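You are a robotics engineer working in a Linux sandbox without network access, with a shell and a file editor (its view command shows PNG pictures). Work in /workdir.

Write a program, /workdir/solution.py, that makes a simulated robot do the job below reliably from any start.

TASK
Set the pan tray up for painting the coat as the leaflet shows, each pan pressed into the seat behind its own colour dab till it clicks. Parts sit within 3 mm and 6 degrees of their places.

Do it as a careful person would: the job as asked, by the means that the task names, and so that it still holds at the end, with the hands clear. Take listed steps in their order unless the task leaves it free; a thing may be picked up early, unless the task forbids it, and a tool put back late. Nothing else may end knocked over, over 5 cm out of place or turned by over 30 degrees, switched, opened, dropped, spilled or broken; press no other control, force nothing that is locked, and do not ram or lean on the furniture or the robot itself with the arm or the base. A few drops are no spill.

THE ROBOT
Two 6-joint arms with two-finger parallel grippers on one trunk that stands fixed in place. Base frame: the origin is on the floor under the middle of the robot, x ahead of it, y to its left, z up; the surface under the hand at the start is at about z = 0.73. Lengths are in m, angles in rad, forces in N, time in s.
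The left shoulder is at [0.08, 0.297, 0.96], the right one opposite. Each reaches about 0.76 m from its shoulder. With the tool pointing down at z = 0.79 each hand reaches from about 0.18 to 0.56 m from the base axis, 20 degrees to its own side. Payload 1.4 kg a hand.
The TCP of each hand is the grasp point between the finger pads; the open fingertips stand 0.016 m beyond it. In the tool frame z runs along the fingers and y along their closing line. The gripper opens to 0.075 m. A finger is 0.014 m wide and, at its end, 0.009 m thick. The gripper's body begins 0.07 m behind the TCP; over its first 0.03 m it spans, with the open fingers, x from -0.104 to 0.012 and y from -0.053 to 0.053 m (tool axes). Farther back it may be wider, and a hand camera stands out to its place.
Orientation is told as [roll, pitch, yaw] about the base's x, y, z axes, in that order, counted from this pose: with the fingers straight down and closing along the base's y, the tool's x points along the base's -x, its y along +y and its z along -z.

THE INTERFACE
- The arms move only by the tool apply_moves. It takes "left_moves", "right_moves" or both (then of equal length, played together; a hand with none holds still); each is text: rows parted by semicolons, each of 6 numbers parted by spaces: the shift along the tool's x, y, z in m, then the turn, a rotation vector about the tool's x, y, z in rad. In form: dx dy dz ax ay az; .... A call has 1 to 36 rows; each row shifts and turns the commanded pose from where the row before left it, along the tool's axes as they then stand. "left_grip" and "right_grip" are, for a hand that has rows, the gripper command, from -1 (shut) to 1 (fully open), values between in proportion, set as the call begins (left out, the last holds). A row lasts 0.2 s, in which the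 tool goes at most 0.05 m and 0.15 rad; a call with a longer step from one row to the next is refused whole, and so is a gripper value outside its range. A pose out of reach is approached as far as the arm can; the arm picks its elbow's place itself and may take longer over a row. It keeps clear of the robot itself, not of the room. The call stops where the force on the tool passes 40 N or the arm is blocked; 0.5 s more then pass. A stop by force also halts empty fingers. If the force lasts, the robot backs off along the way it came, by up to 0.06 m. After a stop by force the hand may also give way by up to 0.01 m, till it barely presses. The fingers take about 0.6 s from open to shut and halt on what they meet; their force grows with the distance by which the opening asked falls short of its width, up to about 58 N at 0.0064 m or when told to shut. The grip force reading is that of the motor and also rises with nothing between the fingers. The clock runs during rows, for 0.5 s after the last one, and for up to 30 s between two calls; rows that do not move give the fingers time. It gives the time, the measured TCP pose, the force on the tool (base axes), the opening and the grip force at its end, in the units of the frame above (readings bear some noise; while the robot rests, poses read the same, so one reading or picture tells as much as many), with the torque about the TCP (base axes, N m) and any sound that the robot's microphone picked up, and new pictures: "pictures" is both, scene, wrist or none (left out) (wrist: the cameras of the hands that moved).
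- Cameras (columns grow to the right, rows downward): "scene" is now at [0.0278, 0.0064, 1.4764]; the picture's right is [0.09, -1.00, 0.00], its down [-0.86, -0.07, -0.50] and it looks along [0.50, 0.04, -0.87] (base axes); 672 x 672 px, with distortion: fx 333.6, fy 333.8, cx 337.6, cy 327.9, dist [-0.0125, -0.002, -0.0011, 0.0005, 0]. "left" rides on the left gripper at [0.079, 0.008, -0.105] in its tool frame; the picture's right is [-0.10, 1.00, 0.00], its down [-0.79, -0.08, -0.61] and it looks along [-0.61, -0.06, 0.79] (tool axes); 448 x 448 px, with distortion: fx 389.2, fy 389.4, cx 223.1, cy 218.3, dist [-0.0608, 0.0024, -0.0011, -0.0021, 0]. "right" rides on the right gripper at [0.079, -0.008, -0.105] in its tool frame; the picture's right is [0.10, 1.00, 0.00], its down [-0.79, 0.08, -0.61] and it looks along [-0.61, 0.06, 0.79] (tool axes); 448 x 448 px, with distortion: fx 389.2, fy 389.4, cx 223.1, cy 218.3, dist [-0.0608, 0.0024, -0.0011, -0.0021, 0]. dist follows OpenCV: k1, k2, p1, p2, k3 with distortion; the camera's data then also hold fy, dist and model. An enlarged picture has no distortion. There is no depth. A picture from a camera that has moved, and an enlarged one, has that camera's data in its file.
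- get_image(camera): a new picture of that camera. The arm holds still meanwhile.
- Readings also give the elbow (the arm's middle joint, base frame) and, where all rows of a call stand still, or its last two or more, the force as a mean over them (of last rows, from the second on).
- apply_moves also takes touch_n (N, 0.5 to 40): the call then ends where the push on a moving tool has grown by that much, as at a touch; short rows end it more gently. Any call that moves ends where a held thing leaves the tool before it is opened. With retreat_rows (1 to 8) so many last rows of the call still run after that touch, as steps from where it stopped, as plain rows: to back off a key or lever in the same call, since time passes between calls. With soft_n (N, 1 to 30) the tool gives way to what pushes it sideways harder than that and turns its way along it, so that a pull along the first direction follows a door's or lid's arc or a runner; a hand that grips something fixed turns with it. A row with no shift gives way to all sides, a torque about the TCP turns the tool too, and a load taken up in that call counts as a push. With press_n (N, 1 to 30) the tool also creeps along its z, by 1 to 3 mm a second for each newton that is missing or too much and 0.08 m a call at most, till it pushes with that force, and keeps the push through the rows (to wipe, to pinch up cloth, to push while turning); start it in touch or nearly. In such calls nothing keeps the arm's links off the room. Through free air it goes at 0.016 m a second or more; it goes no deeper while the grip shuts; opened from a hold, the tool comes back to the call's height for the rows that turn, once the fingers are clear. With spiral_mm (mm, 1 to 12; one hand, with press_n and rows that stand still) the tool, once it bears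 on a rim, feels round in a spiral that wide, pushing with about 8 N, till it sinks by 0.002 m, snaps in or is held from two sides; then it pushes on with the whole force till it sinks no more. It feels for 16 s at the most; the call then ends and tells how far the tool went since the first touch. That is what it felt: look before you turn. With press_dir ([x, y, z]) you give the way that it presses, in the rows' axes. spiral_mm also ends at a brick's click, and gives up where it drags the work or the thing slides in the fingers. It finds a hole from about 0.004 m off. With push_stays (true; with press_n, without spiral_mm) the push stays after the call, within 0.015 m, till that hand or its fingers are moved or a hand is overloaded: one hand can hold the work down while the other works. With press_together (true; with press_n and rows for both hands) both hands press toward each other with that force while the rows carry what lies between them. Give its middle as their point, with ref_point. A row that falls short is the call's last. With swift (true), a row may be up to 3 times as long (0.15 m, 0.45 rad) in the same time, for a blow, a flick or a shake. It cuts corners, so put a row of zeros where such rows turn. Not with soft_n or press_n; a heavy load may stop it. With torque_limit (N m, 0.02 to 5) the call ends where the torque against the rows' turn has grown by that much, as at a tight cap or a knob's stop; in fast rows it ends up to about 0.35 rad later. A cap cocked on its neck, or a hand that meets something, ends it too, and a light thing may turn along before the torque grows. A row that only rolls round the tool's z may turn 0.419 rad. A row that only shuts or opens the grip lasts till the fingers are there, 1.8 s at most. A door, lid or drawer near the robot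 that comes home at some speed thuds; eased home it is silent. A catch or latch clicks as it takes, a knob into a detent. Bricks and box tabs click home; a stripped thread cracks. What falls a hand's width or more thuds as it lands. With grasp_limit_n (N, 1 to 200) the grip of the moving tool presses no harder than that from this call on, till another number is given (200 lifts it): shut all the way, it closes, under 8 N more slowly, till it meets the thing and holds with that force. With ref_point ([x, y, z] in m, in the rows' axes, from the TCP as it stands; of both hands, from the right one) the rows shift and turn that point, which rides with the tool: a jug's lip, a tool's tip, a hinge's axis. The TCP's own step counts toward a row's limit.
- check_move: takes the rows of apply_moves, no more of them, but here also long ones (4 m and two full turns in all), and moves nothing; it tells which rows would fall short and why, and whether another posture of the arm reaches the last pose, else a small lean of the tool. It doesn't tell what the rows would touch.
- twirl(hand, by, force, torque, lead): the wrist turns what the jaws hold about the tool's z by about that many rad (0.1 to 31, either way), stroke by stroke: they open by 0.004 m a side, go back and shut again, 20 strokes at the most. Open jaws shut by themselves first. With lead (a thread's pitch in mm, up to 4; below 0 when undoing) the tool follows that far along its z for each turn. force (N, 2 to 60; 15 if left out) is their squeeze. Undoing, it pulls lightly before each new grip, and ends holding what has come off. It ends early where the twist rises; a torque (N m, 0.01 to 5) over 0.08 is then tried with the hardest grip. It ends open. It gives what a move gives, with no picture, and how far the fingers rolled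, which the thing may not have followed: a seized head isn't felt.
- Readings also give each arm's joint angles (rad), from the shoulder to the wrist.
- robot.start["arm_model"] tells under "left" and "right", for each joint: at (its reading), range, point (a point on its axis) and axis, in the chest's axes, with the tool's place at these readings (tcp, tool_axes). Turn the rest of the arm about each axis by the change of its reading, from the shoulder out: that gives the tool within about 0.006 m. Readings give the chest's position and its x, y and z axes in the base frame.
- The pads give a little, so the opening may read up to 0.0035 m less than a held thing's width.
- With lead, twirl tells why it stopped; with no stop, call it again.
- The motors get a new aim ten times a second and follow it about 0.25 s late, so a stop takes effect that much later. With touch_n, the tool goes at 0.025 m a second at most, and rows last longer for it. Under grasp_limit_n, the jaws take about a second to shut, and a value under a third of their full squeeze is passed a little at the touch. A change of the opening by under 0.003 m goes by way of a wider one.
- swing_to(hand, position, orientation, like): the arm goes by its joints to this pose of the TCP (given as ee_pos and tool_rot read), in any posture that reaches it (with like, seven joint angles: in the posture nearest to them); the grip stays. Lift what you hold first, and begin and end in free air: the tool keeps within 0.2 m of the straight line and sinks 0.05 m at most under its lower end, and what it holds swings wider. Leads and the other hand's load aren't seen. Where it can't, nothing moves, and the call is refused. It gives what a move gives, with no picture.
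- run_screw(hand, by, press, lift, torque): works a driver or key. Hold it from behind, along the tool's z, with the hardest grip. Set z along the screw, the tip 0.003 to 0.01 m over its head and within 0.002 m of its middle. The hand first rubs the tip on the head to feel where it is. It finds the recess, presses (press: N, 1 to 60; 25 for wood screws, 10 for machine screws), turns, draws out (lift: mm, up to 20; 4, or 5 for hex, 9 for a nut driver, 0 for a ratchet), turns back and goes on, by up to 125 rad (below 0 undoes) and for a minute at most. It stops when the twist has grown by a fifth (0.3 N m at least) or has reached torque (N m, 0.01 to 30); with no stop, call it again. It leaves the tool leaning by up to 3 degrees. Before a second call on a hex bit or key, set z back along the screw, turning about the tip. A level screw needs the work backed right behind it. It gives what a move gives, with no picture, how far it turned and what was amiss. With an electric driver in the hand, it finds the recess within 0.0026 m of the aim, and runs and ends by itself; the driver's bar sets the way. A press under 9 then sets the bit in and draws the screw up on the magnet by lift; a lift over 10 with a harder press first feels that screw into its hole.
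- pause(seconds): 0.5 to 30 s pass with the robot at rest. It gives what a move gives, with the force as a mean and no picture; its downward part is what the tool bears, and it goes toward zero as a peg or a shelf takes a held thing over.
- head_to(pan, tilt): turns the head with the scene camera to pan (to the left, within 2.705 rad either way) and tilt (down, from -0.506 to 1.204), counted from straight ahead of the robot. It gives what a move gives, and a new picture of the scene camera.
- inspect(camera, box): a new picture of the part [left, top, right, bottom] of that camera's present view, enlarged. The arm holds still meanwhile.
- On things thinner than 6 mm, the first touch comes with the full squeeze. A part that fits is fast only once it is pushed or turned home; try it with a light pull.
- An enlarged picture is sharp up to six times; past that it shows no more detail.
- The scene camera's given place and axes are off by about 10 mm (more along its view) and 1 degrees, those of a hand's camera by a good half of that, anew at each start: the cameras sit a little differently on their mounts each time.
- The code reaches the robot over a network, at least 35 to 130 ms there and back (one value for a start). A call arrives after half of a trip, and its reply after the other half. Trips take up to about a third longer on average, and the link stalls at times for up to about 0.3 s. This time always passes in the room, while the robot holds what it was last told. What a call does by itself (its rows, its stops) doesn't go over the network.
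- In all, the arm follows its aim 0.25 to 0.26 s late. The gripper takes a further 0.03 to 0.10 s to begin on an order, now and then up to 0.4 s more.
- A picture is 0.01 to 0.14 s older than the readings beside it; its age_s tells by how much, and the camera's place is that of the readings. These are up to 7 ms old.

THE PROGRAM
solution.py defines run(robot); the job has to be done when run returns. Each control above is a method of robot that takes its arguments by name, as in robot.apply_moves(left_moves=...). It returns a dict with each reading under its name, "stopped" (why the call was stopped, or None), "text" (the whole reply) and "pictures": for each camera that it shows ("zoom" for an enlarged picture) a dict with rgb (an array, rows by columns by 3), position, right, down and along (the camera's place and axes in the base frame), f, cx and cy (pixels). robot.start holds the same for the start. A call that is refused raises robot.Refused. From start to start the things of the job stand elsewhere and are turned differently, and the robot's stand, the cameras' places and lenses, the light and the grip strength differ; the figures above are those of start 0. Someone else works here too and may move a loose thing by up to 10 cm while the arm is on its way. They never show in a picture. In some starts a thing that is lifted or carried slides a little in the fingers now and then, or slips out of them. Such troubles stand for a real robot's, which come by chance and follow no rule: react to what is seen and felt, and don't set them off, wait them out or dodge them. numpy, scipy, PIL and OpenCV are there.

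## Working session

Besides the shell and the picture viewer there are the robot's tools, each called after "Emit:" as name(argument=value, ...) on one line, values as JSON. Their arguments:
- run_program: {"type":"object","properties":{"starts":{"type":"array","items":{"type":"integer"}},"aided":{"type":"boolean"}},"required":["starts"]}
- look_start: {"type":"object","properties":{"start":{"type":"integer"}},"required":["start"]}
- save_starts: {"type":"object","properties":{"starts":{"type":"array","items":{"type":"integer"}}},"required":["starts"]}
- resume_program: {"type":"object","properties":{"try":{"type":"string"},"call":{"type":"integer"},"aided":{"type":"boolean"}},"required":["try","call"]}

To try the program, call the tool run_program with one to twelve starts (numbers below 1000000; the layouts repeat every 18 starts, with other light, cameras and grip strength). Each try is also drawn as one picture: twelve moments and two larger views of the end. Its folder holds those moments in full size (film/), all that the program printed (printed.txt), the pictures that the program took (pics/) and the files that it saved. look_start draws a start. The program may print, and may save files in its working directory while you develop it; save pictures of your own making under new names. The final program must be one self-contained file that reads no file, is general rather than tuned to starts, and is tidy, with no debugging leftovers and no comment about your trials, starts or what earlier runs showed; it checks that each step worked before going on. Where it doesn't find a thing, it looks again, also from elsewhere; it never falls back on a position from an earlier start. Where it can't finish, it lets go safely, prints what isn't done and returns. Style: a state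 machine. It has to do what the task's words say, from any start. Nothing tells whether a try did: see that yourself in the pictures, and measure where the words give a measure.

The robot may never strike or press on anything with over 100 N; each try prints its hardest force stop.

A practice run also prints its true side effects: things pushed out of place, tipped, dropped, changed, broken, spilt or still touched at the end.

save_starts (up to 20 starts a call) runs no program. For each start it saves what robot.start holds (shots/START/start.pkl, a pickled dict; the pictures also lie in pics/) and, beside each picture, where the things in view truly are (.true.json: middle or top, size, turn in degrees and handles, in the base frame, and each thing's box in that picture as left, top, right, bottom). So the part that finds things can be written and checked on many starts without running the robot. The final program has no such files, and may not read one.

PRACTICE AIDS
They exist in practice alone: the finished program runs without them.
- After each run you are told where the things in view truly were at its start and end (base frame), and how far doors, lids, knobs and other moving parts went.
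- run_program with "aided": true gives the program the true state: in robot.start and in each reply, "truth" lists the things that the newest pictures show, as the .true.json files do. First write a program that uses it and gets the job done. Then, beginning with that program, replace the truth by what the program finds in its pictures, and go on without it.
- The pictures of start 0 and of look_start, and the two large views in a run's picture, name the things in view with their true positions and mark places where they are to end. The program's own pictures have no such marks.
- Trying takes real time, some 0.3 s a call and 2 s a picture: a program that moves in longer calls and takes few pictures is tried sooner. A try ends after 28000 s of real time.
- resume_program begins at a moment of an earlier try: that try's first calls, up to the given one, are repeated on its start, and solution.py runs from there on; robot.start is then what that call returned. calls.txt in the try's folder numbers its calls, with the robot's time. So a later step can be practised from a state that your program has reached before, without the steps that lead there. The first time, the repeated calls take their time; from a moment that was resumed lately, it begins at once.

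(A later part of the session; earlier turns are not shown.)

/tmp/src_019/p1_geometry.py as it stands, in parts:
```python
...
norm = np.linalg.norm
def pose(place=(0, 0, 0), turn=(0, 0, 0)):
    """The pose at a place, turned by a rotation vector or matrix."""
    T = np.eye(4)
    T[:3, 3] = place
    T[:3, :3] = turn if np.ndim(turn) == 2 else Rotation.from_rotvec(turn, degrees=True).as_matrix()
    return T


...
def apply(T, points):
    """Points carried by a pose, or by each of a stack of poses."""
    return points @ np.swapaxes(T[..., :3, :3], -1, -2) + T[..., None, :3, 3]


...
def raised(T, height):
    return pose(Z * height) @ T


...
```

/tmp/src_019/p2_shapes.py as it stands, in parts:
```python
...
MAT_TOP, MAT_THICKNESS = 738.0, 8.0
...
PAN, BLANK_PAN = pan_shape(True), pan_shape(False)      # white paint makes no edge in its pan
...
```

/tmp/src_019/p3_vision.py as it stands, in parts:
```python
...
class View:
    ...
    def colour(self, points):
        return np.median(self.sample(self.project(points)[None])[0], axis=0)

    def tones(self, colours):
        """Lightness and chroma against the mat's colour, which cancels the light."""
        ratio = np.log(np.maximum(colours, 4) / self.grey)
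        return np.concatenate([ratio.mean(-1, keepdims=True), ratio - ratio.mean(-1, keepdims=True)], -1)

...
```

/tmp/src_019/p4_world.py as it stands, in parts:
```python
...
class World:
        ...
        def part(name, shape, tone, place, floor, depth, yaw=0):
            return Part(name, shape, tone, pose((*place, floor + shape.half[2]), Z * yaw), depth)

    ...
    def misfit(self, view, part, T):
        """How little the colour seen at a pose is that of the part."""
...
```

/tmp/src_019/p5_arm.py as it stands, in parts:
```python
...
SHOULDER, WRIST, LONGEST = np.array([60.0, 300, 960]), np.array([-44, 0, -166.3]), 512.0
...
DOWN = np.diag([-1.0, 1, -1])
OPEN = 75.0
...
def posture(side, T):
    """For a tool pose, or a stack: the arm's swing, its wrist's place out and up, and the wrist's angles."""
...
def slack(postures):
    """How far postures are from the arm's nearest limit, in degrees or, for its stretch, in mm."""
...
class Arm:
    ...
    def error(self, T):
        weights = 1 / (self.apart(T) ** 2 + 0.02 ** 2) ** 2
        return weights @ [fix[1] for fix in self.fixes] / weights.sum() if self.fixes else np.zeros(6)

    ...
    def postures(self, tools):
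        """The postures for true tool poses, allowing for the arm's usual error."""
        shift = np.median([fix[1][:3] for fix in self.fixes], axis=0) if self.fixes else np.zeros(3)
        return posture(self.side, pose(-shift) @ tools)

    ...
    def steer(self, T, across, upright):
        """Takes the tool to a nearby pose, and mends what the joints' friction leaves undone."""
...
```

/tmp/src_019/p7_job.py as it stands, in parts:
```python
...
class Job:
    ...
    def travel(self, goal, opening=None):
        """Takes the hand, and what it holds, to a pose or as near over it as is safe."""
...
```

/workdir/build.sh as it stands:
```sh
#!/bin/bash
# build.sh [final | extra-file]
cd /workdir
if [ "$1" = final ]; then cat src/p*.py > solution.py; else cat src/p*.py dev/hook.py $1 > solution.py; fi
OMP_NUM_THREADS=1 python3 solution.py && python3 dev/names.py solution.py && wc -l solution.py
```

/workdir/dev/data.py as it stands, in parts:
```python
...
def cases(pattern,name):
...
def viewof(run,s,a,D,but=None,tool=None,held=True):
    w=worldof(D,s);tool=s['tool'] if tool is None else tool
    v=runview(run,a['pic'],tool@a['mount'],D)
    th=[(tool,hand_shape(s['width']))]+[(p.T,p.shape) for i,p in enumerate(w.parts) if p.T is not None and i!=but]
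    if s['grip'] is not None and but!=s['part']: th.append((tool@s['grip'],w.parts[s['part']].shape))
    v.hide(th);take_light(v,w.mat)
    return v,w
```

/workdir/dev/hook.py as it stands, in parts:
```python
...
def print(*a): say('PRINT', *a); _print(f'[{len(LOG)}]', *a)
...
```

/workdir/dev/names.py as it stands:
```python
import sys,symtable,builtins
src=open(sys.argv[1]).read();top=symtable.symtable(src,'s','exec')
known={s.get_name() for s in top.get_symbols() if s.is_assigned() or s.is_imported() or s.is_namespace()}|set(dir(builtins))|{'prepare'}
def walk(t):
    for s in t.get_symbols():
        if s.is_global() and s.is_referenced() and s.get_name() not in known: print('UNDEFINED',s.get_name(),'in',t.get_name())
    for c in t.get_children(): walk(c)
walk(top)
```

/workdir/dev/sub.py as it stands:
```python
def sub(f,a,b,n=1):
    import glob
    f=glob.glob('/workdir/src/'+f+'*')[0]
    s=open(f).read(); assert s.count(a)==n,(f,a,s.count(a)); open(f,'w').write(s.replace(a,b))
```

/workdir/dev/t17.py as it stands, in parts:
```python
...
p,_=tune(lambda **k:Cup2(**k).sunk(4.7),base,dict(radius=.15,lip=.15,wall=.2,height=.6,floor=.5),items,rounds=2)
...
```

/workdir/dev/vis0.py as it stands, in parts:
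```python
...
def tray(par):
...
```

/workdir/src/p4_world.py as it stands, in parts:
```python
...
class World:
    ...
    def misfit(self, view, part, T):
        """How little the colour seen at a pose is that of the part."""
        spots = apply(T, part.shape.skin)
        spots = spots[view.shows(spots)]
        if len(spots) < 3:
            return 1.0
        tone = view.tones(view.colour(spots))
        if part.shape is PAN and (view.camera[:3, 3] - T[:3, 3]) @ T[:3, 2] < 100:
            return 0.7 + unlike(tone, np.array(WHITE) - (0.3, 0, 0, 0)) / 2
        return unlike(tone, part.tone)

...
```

```bash
cd /workdir; cat dev/data.py; cat dev/t1.py; cat dev/x1.py dev/x2.py dev/x3.py | head -120; df -h /workdir | tail -1
```

```text
from lib import *
_c={}
def loadc(run):
    if run not in _c: _c[run]=load(run)
    return _c[run]
def worldof(D,s):
    w=World(D['tray'],D['leaflet'],D['tones'][:10])
    for p,T,h in zip(w.parts,s['Ts'],s['homes']): p.T=T;p.home=h
    return w
def cases(pattern,name):
    "yields (run, snap before, snap after, view factory, world)"
    for d in sorted(glob.glob('/workdir/runs/'+pattern)):
        run=d.split('/')[-1]
        try: D=loadc(run)
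        except Exception: continue
        S=D['snap']
        for i,s in enumerate(S):
            if s['name']=='in '+name:
                a=next(t for t in S[i:] if t['name']==name)
                yield run,s,a,D
def viewof(run,s,a,D,but=None,tool=None,held=True):
    w=worldof(D,s);tool=s['tool'] if tool is None else tool
    v=runview(run,a['pic'],tool@a['mount'],D)
    th=[(tool,hand_shape(s['width']))]+[(p.T,p.shape) for i,p in enumerate(w.parts) if p.T is not None and i!=but]
    if s['grip'] is not None and but!=s['part']: th.append((tool@s['grip'],w.parts[s['part']].shape))
    v.hide(th);take_light(v,w.mat)
    return v,w
from c4 import *
cams=pickle.load(open('cams.pkl','rb'))
NAMES=['white','lemon yellow','chestnut orange','crimson red','rose pink','violet','ultramarine blue','olive green','umber brown','black']
def truename(i,p): return NAMES[i]+' pan' if i<10 else ['steel dipper','steel dipper','mixing dish','black brush rest','blue sable brush','yellow sable brush'][i-10]
def truthpose(t):
    return pose(np.array(t['centre'])*1000,Z*(90 if 'sable' in t['name'] else t['yaw']+90))
def world_for(s):
    log,tr=survey(s);TR=pose(np.r_[np.array(tr['pan tray'][0]['centre'][:2])*1000,738])
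    vs=[View(log[i][2]['pictures']['zoom'],cams[s]) for i in (3,4)]
    w=World(TR,find_leaflet(vs,TR),[WHITE]*10);take_light(vs[0],TR);take_light(vs[1],TR);w=World(TR,w.leaflet,read_dabs(vs[0],TR))
    return log,tr,vs,w
if __name__=='__main__':
  ims=[]
  for s in map(int,sys.argv[1:]):
    t0=time.time();log,tr,vs,w=world_for(s)
    v0=View(log[2][2]['pictures']['scene']);T=find_tray(v0);t1=time.time()
    w.search(vs)
    L=inv(w.tray)@w.leaflet
    out=f'{s} t {t1-t0:.1f} {time.time()-t1:.1f} tray {None if T is None else gap(w.tray,T).round(0)} leaf {L[:3,3].round(0)} {Rotation.from_matrix(L[:3,:3]).as_euler("xyz",degrees=True).round(0)}'
    errs=[]
    for i,p in enumerate(w.parts):
        if p.T is None: out+=f'\n    MISSING {p.name}';continue
        t=min(tr[truename(i,p)],key=lambda t:norm(truthpose(t)[:3,3]-p.T[:3,3]));g=gap(likest(p.shape,truthpose(t),p.T),p.T);tt=t['tilt']%90
        errs.append(norm(g[:3]))
        if norm(g[:3])>3 or abs(g[5])>5 or abs(tilt(p.T)-tt)>3: out+=f'\n    {p.name} {g.round(1)} tilt {tilt(p.T):.0f} true {tt}'
    print(out,'max',np.round(max(errs),1),flush=True)
    pickle.dump((w.tray,w.leaflet,[p.T for p in w.parts]),open(f'/tmp/world{s}.pkl','wb'))
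    ims+=[draw(v,[(p.shape,p.T) for p in w.parts if p.T is not None]+[(LEAFLET,w.leaflet)]) for v in vs]
  mont(ims[:4],'/tmp/a.png',2,800)
def prepare(job):
    f=Job.choose
    def g(j):
        for i,p in enumerate(j.world.parts):
            if i not in (0,1,3,5,11,12,13,14): p.tries=99
        return f(j)
    Job.choose=g
def prepare(job):
    f=Job.choose
    extra={}
    def g(j):
        for i,p in enumerate(j.world.parts):
            if i not in (0,1,2): p.tries=99
        if j.part and j.part.home and extra.setdefault(j.part.name,0)<2:
            extra[j.part.name]+=1; say('extra poke'); return j.secure
        return f(j)
    Job.choose=g
    r=Job.release
    def h(j):
        i=j.world.parts.index(j.part)
        if j.part.fast and i in (1,):
            for k in range(25):
                if not j.part.fast: break
                j.arm.nudge(np.array([0,0,2.5,0,0,0.]))
                say('  pull',k,j.arm.lead[:3].round(1),j.arm.reply[j.arm.name+'_contact_force'],j.arm.read[2,3].round(1))
            if not j.part.fast:
                j.arm.follow([raised(j.leg.end@inv(j.grip),2)],10)
        return r(j)
    Job.release=h
def prepare(job):
    f=Job.choose
    done=[]
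    def g(j):
        if not done and all(a.fixes for a in j.arms):
            done.append(1)
            for i,p in enumerate(j.world.parts):
                if i>5: p.tries=99
                else:
                    p.home=p.clicked=True;p.T=p.goal
            for p in j.world.parts[:6]:
                p.post=(j.arms[0],raised(plan_push(j.world,j.arms[0],p),22))
            j.catches=0
        return f(j)
    Job.choose=g
/dev/vda        252G  3.0G   79G   4% /
```

```bash
cd /workdir/dev; cat > /tmp/e1.py <<'EOF'
from sub import sub
# 1 calibrate
sub('p7','''        x, y, _ = self.world.tray[:3, 3]
        for ahead, aside in ((0, 20), (-25, 50), (-10, -20)):
            self.travel(pose((min(x - 50, 440) + ahead, y + aside * arm.side, MAT_TOP + 90), DOWN), OPEN)
''','''        base = SHOULDER * (1, arm.side, 0)
        x, y, _ = self.world.tray[:3, 3] - base
        for nearer, aside in ((0, 0), (25, 4), (10, -5)):
            swing = pose(base, Z * (np.degrees(np.arctan2(y, x)) + aside * arm.side))
            self.travel(swing @ pose((min(np.hypot(x, y) - 50, 445) - nearer, 0, MAT_TOP + 90), DOWN), OPEN)
''')
# 2 slack
sub('p5','''    def postures(self, tools):
        """The postures for true tool poses, allowing for the arm's usual error."""
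        shift = np.median([fix[1][:3] for fix in self.fixes], axis=0) if self.fixes else np.zeros(3)
        return posture(self.side, pose(-shift) @ tools)
''','''    def leeway(self, tools):
        """How far true tool poses are from the arm's limits, and the camera from looking at the robot's plate."""
        shift = np.median([fix[1][:3] for fix in self.fixes], axis=0) if self.fixes else np.zeros(3)
        tools = pose(-shift) @ tools
        return np.minimum(slack(posture(self.side, tools)), (tools @ self.mount)[..., 0, 3] - PLATE_EDGE + 4)
''')
sub('p6','room = slack(arm.postures(tools)).clip(-1)','room = arm.leeway(tools).clip(-1)')
sub('p7','slack(self.arm.postures(tool))[0] < -2','self.arm.leeway(tool)[0] < -2')
sub('p2','''PLATE = 11.0   ''','''ROBOT_FRONT = 172.0                         # the edge of the plate that carries the arms
PLATE = 11.0   ''')
sub('p5','PLATE_EDGE','ROBOT_FRONT')
sub('p4','''(self.mat @ pose((300, 540, 200)), (300, 100, 400), False),      # the shelf
                  (pose((0, 0, 825)), (172, 430, 17), False)]                       # the robot's plate''',
'''(self.mat @ pose((430, 740, 200)), (300, 300, 600), False),       # the shelf
                  (pose((0, 0, 825)), (ROBOT_FRONT, 430, 17), False)]''')
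# 4 grasp
sub('p7','''        arm.steer(raised(aim, apply(part.T, part.bulk)[:, 2].max() + 6 - tips), 2, 4)
''','''        up = Z - aim[:3, 1] * aim[2, 1]     # along the pads
        arm.steer(pose(up / up[2] * (apply(part.T, part.bulk)[:, 2].max() + 6 - tips)) @ aim, 2, 4)
''')
EOF
python3 /tmp/e1.py; cd ..; ./build.sh; cd dev; (OMP_NUM_THREADS=1 python3 t5.py 0 1 2 3 4 5 6 7 8 > /tmp/a.txt &  OMP_NUM_THREADS=1 python3 t5.py 9 10 11 12 13 14 15 16 17 > /tmp/b.txt; wait); cat /tmp/a.txt /tmp/b.txt
```

```text
1862 solution.py
L 0 [450.  30.]
   10: [r c15.7 w38/52 lean 40 slack 13,53 via [300.  30.]] [r c2.0 w38/52 lean 0 slack 44,20] t4
  t 12.4
L 1 [550.  30.]
   0: [l c19.7 w24/38 lean 30 slack 3,37] t2
   1: [l c15.1 w24/38 lean 30 slack 39,23] t0
   2: [l c21.0 w24/38 lean 30 slack 56,9] t0
   3: [l c25.3 w24/38 lean 40 slack 45,29] t2
   4: [l c29.4 w24/38 lean 0 slack 32,52 via [400. 170.]] [r c26.0 w24/38 lean 40 slack 58,20] t2
   8: [l c14.6 w24/38 lean 30 slack 36,45] t0
   9: [l c15.1 w24/38 lean 30 slack 77,23] t0
   10: [r c12.5 w38/52 lean 30 slack 71,15] t1
   11: [r c26.6 w38/52 lean 50 slack 7,50 via [400.  10.]] [r c4.9 w38/52 lean 20 slack 65,25] t5
   13: [r c27.9 w8/43 lean 50 slack 10,48 via [400. 190.]] [l c2.0 w8/22 lean 10 slack 60,40] t7
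  t 22.3
L 2 [500. 130.]
   10: [r c13.3 w38/52 lean 30 slack 69,13] t3
   13: [r c18.4 w8/22 lean 45 slack 12,58 via [350. 170.]] [l c0.9 w8/22 lean 0 slack 55,40] t2
  t 9.9
L 3 [550.  80.]
   0: [l c14.0 w24/38 lean 30 slack 53,51] t0
   1: [l c14.6 w24/38 lean 30 slack 37,41] t0
   2: [l c14.8 w24/38 lean 30 slack 37,28] t0
   3: [l c17.1 w24/38 lean 30 slack 59,14] t0
   4: [l c25.2 w24/38 lean 40 slack 45,36] t2
   8: [l c14.7 w24/38 lean 30 slack 30,65] t0
   9: [l c11.5 w24/38 lean 20 slack 57,12] t0
   10: [r c19.4 w38/52 lean 40 slack 61,36] t0
   11: [r c19.9 w38/52 lean 40 slack 17,79] t2
   13: [r c5.6 w8/22 lean 0 slack 22,30 via [400.   0.]] [l c1.2 w8/22 lean 0 slack 37,26] t2
  t 10.9
L 4 [550. -20.]
   0: [l c15.1 w24/38 lean 30 slack 77,19] t0
   1: [l c25.2 w24/38 lean 40 slack 48,41] t2
   2: [l c25.8 w24/38 lean 40 slack 46,22] t2
   3: [l c28.8 w24/38 lean 0 slack 34,51 via [400. 160.]] [r c25.4 w24/38 lean 40 slack 61,27] t2
   4: [l c27.8 w24/38 lean 0 slack 28,44 via [400.  80.]] [r c23.1 w24/38 lean 30 slack 64,7] t2
   7: [l c14.7 w24/38 lean 30 slack 36,38] t0
   8: [l c16.7 w24/38 lean 30 slack 22,15] t0
   9: [l c15.0 w34/48 lean 0 slack 20,41 via [400.  80.]] [r c8.9 w24/38 lean 20 slack 56,22] t2
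   11: [r c16.6 w38/52 lean 40 slack 27,59 via [400.   0.]] [r c3.9 w38/52 lean 10 slack 35,15] t3
  t 16.9
L 5 [550.  80.]
   0: [l c14.0 w24/38 lean 30 slack 75,51] t0
   1: [l c14.6 w24/38 lean 30 slack 37,41] t0
   2: [l c14.8 w24/38 lean 30 slack 57,28] t0
   3: [l c17.1 w24/38 lean 30 slack 59,14] t0
   4: [l c25.2 w24/38 lean 40 slack 45,36] t2
   8: [l c22.9 w34/48 lean 40 slack 33,55 via [400.   0.]] [l c8.4 w24/38 lean 20 slack 60,30] t2
   9: [l c11.6 w24/38 lean 20 slack 31,12] t0
   10: [l c16.8 w38/52 lean 24 slack 22,20] t1
   11: [r c39.0 w38/52 lean 55 slack 6,57 via [400.  80.]] [r c10.2 w38/52 lean 30 slack 64,47] t2
   13: [r c14.5 w54/68 lean 38 slack 24,48 via [400. 160.]] [l c1.2 w8/22 lean 0 slack 46,26] t2
  t 11.8
L 6 [500.  80.]
   4: [l c13.9 w34/48 lean 20 slack 43,8] t0
   13: [r c6.9 w8/22 lean 20 slack 24,55 via [350.  80.]] [l c1.0 w8/22 lean 0 slack 51,37] t2
  t 7.8
L 7 [400.  30.]
  t 7.7
L 8 [450. -20.]
   3: [l c13.6 w24/38 lean 0 slack 52,55 via [300.  80.]] [r c8.3 w24/38 lean 20 slack 53,34] t3
   4: [l c13.1 w24/38 lean 0 slack 49,47 via [300.   0.]] [r c7.6 w34/48 lean 10 slack 56,12] t3
  t 13.5
L 9 [450.  80.]
   11: [r c11.6 w38/52 lean 30 slack 13,74] t3
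   13: [r c5.0 w8/22 lean 0 slack 40,44 via [300.   0.]] [l c0.9 w8/22 lean 0 slack 48,45] t3
  t 12.5
L 10 [500. -20.]
   1: [l c11.5 w34/48 lean 20 slack 40,10] t0
   2: [l c15.0 w24/38 lean 30 slack 29,26] t0
   3: [l c19.5 w24/38 lean 0 slack 44,50 via [350.  80.]] [r c14.7 w24/38 lean 30 slack 61,31] t3
   4: [l c15.9 w24/38 lean 0 slack 41,32 via [350. -80.]] [r c10.7 w34/48 lean 20 slack 44,12] t3
   8: [l c12.9 w24/38 lean 20 slack 7,18] t0
   9: [l c10.6 w24/38 lean 0 slack 21,41 via [350.   0.]] [r c4.9 w34/48 lean 10 slack 52,25] t3
   11: [r c14.5 w38/52 lean 34 slack 19,47 via [350.   0.]] [r c1.4 w38/52 lean 0 slack 43,28] t4
   13: [r c29.1 w8/43 lean 50 slack 9,57 via [365. 160.]] [l c1.2 w8/22 lean 0 slack 54,26] t7
  t 24.8
L 11 [550.  30.]
   0: [l c14.0 w24/38 lean 30 slack 75,37] t0
   1: [l c15.1 w24/38 lean 30 slack 34,23] t0
   2: [l c21.0 w24/38 lean 30 slack 56,9] t0
   3: [l c25.3 w24/38 lean 40 slack 45,29] t2
   4: [l c29.4 w24/38 lean 0 slack 32,50 via [400. 150.]] [r c26.0 w24/38 lean 40 slack 62,20] t2
   8: [l c14.6 w24/38 lean 30 slack 36,45] t0
   9: [l c15.1 w24/38 lean 30 slack 77,23] t0
   10: [r c11.5 w38/52 lean 24 slack 24,15] t1
   13: [r c9.7 w8/22 lean 20 slack 9,28 via [400.  10.]] [l c2.0 w8/22 lean 10 slack 49,40] t2
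  t 12.9
L 12 [350.  30.]
  t 8.8
L 13 [400.  80.]
  t 9.7
L 14 [450.  80.]
   11: [r c15.4 w38/52 lean 40 slack 17,46 via [300. -20.]] [r c1.4 w38/52 lean 0 slack 50,28] t5
   13: [r c6.8 w8/22 lean 20 slack 27,52 via [300.  80.]] [l c0.9 w8/22 lean 0 slack 54,45] t2
  t 13.3
L 15 [550.  30.]
   0: [l c14.0 w24/38 lean 30 slack 52,37] t0
   1: [l c15.1 w24/38 lean 30 slack 40,23] t0
   2: [l c21.0 w24/38 lean 30 slack 56,9] t0
   3: [l c25.3 w24/38 lean 40 slack 45,29] t1
   4: [l c29.4 w24/38 lean 0 slack 32,50 via [400. 150.]] [r c26.0 w24/38 lean 40 slack 62,20] t2
   8: [l c14.6 w24/38 lean 30 slack 36,45] t0
   9: [l c15.1 w24/38 lean 30 slack 77,23] t0
   10: [r c30.1 w38/52 lean 44 slack 14,52 via [400.  70.]] [r c12.5 w38/52 lean 30 slack 65,15] t3
  t 10.1
L 16 [450. -20.]
   3: [l c13.6 w24/38 lean 0 slack 52,51 via [300.  20.]] [r c8.3 w24/38 lean 20 slack 56,34] t3
   4: [l c13.1 w24/38 lean 0 slack 49,49 via [300.  20.]] [r c7.6 w34/48 lean 10 slack 55,12] t3
  t 11.6
L 17 [450. -20.]
   3: [l c13.6 w24/38 lean 0 slack 52,55 via [300.  80.]] [r c8.3 w24/38 lean 20 slack 53,34] t3
   4: [l c13.1 w24/38 lean 0 slack 49,47 via [300.   0.]] [r c7.6 w34/48 lean 10 slack 56,12] t3
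   12: [r c13.5 w52/66 lean 30 slack 18,54] t3
  t 13.7Traceback (most recent call last):
  File "/tmp/e1.py", line 1, in <module>
    from sub import sub
ModuleNotFoundError: No module named 'sub'
```

```bash
cd /workdir/dev; cp /tmp/a.txt /tmp/a0.txt; cp /tmp/b.txt /tmp/b0.txt; PYTHONPATH=. python3 /tmp/e1.py && cd .. && ./build.sh && cd dev && (OMP_NUM_THREADS=1 python3 t5.py 0 1 2 3 4 5 6 7 8 > /tmp/a.txt &  OMP_NUM_THREADS=1 python3 t5.py 9 10 11 12 13 14 15 16 17 > /tmp/b.txt; wait); diff <(cat /tmp/a0.txt /tmp/b0.txt | sed 's/ t[0-9]*$//' | grep -v '^  t') <(cat /tmp/a.txt /tmp/b.txt | sed 's/ t[0-9]*$//' | grep -v '^  t') | grep -v '^---' | head -60; OMP_NUM_THREADS=1 python3 t5.py 12
```

```text
1867 solution.py
66c66
<    11: [r c14.5 w38/52 lean 34 slack 19,47 via [350.   0.]] [r c1.4 w38/52 lean 0 slack 43,28]
>    11: [r c14.5 w38/52 lean 34 slack 19,46 via [350.   0.]] [r c1.4 w38/52 lean 0 slack 43,28]
78a79
>    1: [l c10.9 w24/38 lean 20 slack 44,38 via [485. 270.]] [l c3.3 w34/48 lean 0 slack 36,41]
79a81
>    11: [r c11.3 w38/52 lean 22 slack 42,33 via [ 400. -120.]] [r c1.2 w38/52 lean 0 slack 48,37]
L 12 [350.  30.]
   0: [l c2.7 w24/38 lean 0 slack 55,41] t0
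   1: [l c10.9 w24/38 lean 20 slack 44,38 via [485. 270.]] [l c3.3 w34/48 lean 0 slack 36,41] t2
   2: [l c3.3 w34/48 lean 0 slack 31,37] t0
   3: [l c3.4 w34/48 lean 0 slack 31,32] t0
   4: [l c3.6 w34/48 lean 0 slack 32,25] t0
   5: [l c2.7 w24/38 lean 0 slack 54,50] t0
   6: [l c8.6 w24/38 lean 20 slack 41,21] t0
   7: [l c9.2 w24/38 lean 20 slack 42,17] t0
   8: [l c3.2 w34/48 lean 0 slack 49,41] t0
   9: [l c3.3 w34/48 lean 0 slack 40,36] t0
   10: [r c1.2 w38/52 lean 0 slack 44,40] t1
   11: [r c3.7 w38/52 lean 4 slack 34,59] t1
   12: [r c3.3 w52/66 lean 12 slack 52,53] t2
   13: [r c1.1 w8/22 lean 0 slack 30,34] t1
   14: [r c2.6 w10/24 lean 10 slack 30,34] t1
   15: [r c2.2 w10/24 lean 0 slack 34,37] t1
  t 9.0
```

```bash
cd /workdir/dev; cat t38.py; cat > t41.py <<'EOF'
from data import *
import collections
res=collections.defaultdict(list)
for run,s,a,D in cases('019_*','spot'):
    i=s['part']
    if a['Ts'][i] is None: continue
    v,w=viewof(run,a,a,D,but=i);p=w.parts[i]
    m=[w.misfit(v,q,p.T) for q in (w.parts[:10] if i<10 else [p])]
    own=m[i] if i<10 else m[0]
    res[i].append((round(own,1),round(min([x for k,x in enumerate(m) if k!=i] or [9]),1) if i<10 else None, int(v.grey[0]==98)))
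for i in sorted(res):
    r=res[i];print(i,'own max',sorted(x[0] for x in r)[-4:],'other min',sorted(x[1] for x in r)[:3] if i<10 else '','wrong',sum(x[1]<x[0] for x in r) if i<10 else '','nolight',sum(x[2] for x in r),len(r))
EOF
OMP_NUM_THREADS=1 python3 t41.py
```

```text
import glob,re,collections,numpy as np
S=collections.defaultdict(list)
for f in sorted(glob.glob('/workdir/runs/01[59]_start*/trace.txt')):
    if f.split('/')[-2] in('019_start5','019_start12','015_start6'): continue
    cur=None
    for l in open(f):
        m=re.search(r'== (pan|\w+ dipper|mixing|brush rest|\w+ brush)',l)
        if m: cur=m.group(1).split()[-1]
        m=re.search(r'spot ([\d.]+)',l)
        if m: S[cur].append(float(m.group(1)))
for k,v in S.items(): print(k,len(v),sorted(v)[:14],np.median(v))
0 own max [np.float32(1.3), np.float32(1.4), np.float64(1.4), np.float64(1.4)] other min [np.float64(1.0), np.float64(1.0), np.float64(1.1)] wrong 0 nolight 0 19
1 own max [np.float64(8.8), np.float64(8.8), np.float64(10.0), np.float64(10.7)] other min [np.float32(1.5), np.float32(1.5), np.float32(1.5)] wrong 2 nolight 0 18
2 own max [np.float64(8.4), np.float64(8.7), np.float64(10.7), np.float64(10.9)] other min [np.float32(1.5), np.float32(1.6), np.float32(1.7)] wrong 0 nolight 0 16
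3 own max [np.float64(6.8), np.float64(7.2), np.float64(7.8), np.float64(7.9)] other min [np.float32(2.4), np.float32(2.4), np.float32(2.4)] wrong 0 nolight 0 20
4 own max [np.float64(3.3), np.float64(3.4), np.float64(3.5), np.float64(3.5)] other min [np.float64(1.8), np.float32(2.0), np.float32(2.1)] wrong 0 nolight 0 23
5 own max [np.float32(0.9), np.float32(1.0), np.float32(1.2), np.float32(1.2)] other min [np.float32(2.5), np.float32(2.5), np.float32(2.6)] wrong 0 nolight 0 16
6 own max [np.float32(1.1), np.float32(1.2), np.float32(1.2), np.float32(1.2)] other min [np.float32(3.1), np.float32(3.2), np.float32(3.3)] wrong 0 nolight 0 16
7 own max [np.float32(1.4), np.float32(2.2), np.float64(3.8), np.float64(4.0)] other min [np.float32(1.9), np.float32(2.0), np.float32(2.1)] wrong 0 nolight 0 16
8 own max [np.float64(3.9), np.float64(4.2), np.float64(4.5), np.float64(4.7)] other min [np.float32(1.7), np.float32(1.7), np.float32(1.8)] wrong 2 nolight 0 18
9 own max [np.float32(2.2), np.float64(2.4), np.float64(2.4), np.float64(3.6)] other min [np.float64(2.4), np.float64(2.4), np.float32(2.4)] wrong 0 nolight 0 20
10 own max [np.float64(1.3), np.float64(1.3), np.float64(1.3), np.float64(1.6)] other min  wrong  nolight 4 19
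11 own max [np.float64(1.8), np.float64(1.9), np.float64(2.4), np.float64(2.9)] other min  wrong  nolight 4 24
12 own max [np.float64(1.6), np.float64(1.7), np.float64(1.8), np.float64(2.0)] other min  wrong  nolight 0 15
13 own max [np.float64(1.4), np.float64(1.5), np.float64(1.5), np.float64(1.7)] other min  wrong  nolight 2 30
14 own max [np.float64(1.0), np.float64(1.0), np.float64(1.1), np.float64(1.2)] other min  wrong  nolight 0 21
15 own max [np.float64(1.2), np.float64(1.5), np.float64(1.7), np.float64(2.2)] other min  wrong  nolight 0 24
```

```bash
cd /workdir/dev; cat > t42.py <<'EOF'
from data import *
seen=set()
for run,s,a,D in cases('019_start[139]','spot'):
    i=s['part']
    if a['Ts'][i] is None or (run,i) in seen or i not in (1,2,3,4,7,8): continue
    seen.add((run,i))
    v,w=viewof(run,a,a,D,but=i);p=w.parts[i]
    c=v.colour(apply(p.T,p.shape.skin))
    print(run,i,c.round(0),v.grey.round(0),v.tones(c),p.tone,round(w.misfit(v,p,p.T),1))
EOF
OMP_NUM_THREADS=1 python3 t42.py
```

```text
019_start1 1 [204. 163.  26.] [96. 93. 95.] [ 0.01  0.74  0.55 -1.3 ] [ 0.38  0.56  0.43 -0.99] 1.3
019_start1 2 [201.  92.  37.] [105. 101. 103.] [-0.16  0.81  0.06 -0.87] [ 0.05  0.78  0.06 -0.84] 8.7
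019_start1 3 [179.  46.  52.] [104.  99. 101.] [-0.3   0.85 -0.48 -0.37] [-0.13  0.82 -0.46 -0.36] 7.9
019_start1 4 [187. 101. 132.] [86. 82. 84.] [ 0.48  0.3  -0.27 -0.03] [ 0.64  0.24 -0.22 -0.01] 0.6
019_start1 7 [82. 96. 44.] [99. 95. 98.] [-0.33  0.14  0.33 -0.48] [-0.05  0.13  0.33 -0.46] 0.6
019_start1 8 [89. 54. 36.] [95. 92. 94.] [-0.52  0.46 -0.01 -0.45] [-0.34  0.43 -0.02 -0.41] 0.4
019_start3 1 [185. 141.  19.] [91. 85. 83.] [-0.08  0.79  0.59 -1.39] [ 0.44  0.45  0.41 -0.86] 2.3
019_start3 2 [169.  69.  15.] [85. 78. 77.] [-0.36  1.04  0.24 -1.28] [ 0.08  0.77  0.06 -0.84] 1.8
019_start3 3 [150.  33.  37.] [97. 90. 88.] [-0.48  0.92 -0.53 -0.38] [-0.08  0.81 -0.46 -0.35] 0.9
019_start3 4 [230. 134. 163.] [103.  96.  95.] [ 0.56  0.25 -0.23 -0.02] [ 0.66  0.23 -0.23 -0.  ] 3.1
019_start3 7 [100. 114.  50.] [95. 88. 87.] [-0.08  0.13  0.33 -0.46] [-0.    0.13  0.33 -0.46] 0.2
019_start3 8 [85. 49. 31.] [86. 80. 79.] [-0.48  0.46 -0.01 -0.45] [-0.3   0.44 -0.02 -0.42] 0.4
019_start9 1 [190. 149.  19.] [75. 71. 71.] [ 0.12  0.81  0.61 -1.42] [ 0.29  0.68  0.54 -1.23] 0.7
019_start9 2 [191.  81.  18.] [86. 81. 80.] [-0.23  1.03  0.22 -1.25] [ 0.01  0.86  0.12 -0.98] 1.0
019_start9 3 [144.  27.  32.] [75. 70. 69.] [-0.35  1.01 -0.6  -0.41] [-0.16  0.9  -0.54 -0.36] 0.6
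019_start9 4 [163.  86. 108.] [81. 77. 76.] [ 0.39  0.32 -0.28 -0.03] [ 0.68  0.25 -0.24 -0.01] 0.8
019_start9 7 [81. 95. 39.] [81. 78. 75.] [-0.15  0.14  0.35 -0.49] [ 0.01  0.11  0.32 -0.42] 0.6
019_start9 8 [72. 40. 24.] [81. 77. 77.] [-0.65  0.53 -0.01 -0.52] [-0.26  0.39 -0.03 -0.37] 1.3
```

```bash
cd /workdir/dev; python3 - <<'EOF'
from sub import sub
sub('p4','''        tone = view.tones(view.colour(spots))
        if part.shape is PAN and (view.camera[:3, 3] - T[:3, 3]) @ T[:3, 2] < 100:
''','''        tone, eye = view.tones(view.colour(spots)), view.camera[:3, 3] - T[:3, 3]
        if part.shape is PAN and eye @ T[:3, 2] < 0.13 * norm(eye):         # its paint does not show
''')
EOF
sed -i 's/round(own,1)/round(float(own),1)/; s/round(min(\[x for k,x in enumerate(m) if k!=i\] or \[9\]),1)/round(float(min([x for k,x in enumerate(m) if k!=i] or [9])),1)/' t41.py; OMP_NUM_THREADS=1 python3 t41.py
```

```text
0 own max [1.4, 1.4, 1.5, 2.1] other min [2.2, 2.2, 2.2] wrong 0 nolight 0 19
1 own max [1.3, 1.3, 2.2, 2.3] other min [1.1, 1.1, 1.1] wrong 4 nolight 0 18
2 own max [1.7, 1.8, 1.8, 2.0] other min [1.1, 1.1, 1.5] wrong 0 nolight 0 16
3 own max [1.2, 1.3, 1.4, 1.5] other min [1.5, 1.8, 1.9] wrong 0 nolight 0 20
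4 own max [1.0, 1.0, 1.5, 3.2] other min [2.0, 2.1, 2.2] wrong 1 nolight 0 23
5 own max [0.9, 1.0, 1.2, 1.2] other min [2.5, 2.5, 2.6] wrong 0 nolight 0 16
6 own max [1.1, 1.2, 1.2, 1.2] other min [3.1, 3.2, 3.3] wrong 0 nolight 0 16
7 own max [1.2, 1.2, 1.4, 2.2] other min [1.9, 2.0, 2.0] wrong 0 nolight 0 16
8 own max [1.9, 2.2, 2.2, 2.8] other min [1.7, 1.7, 1.8] wrong 2 nolight 0 18
9 own max [1.3, 1.8, 2.2, 4.2] other min [2.1, 2.4, 2.4] wrong 1 nolight 0 20
10 own max [1.3, 1.3, 1.3, 1.6] other min  wrong  nolight 4 19
11 own max [1.8, 1.9, 2.4, 2.9] other min  wrong  nolight 4 24
12 own max [1.6, 1.7, 1.8, 2.0] other min  wrong  nolight 0 15
13 own max [1.4, 1.5, 1.5, 1.7] other min  wrong  nolight 2 30
14 own max [1.0, 1.0, 1.1, 1.2] other min  wrong  nolight 0 21
15 own max [1.2, 1.5, 1.7, 2.2] other min  wrong  nolight 0 24
```

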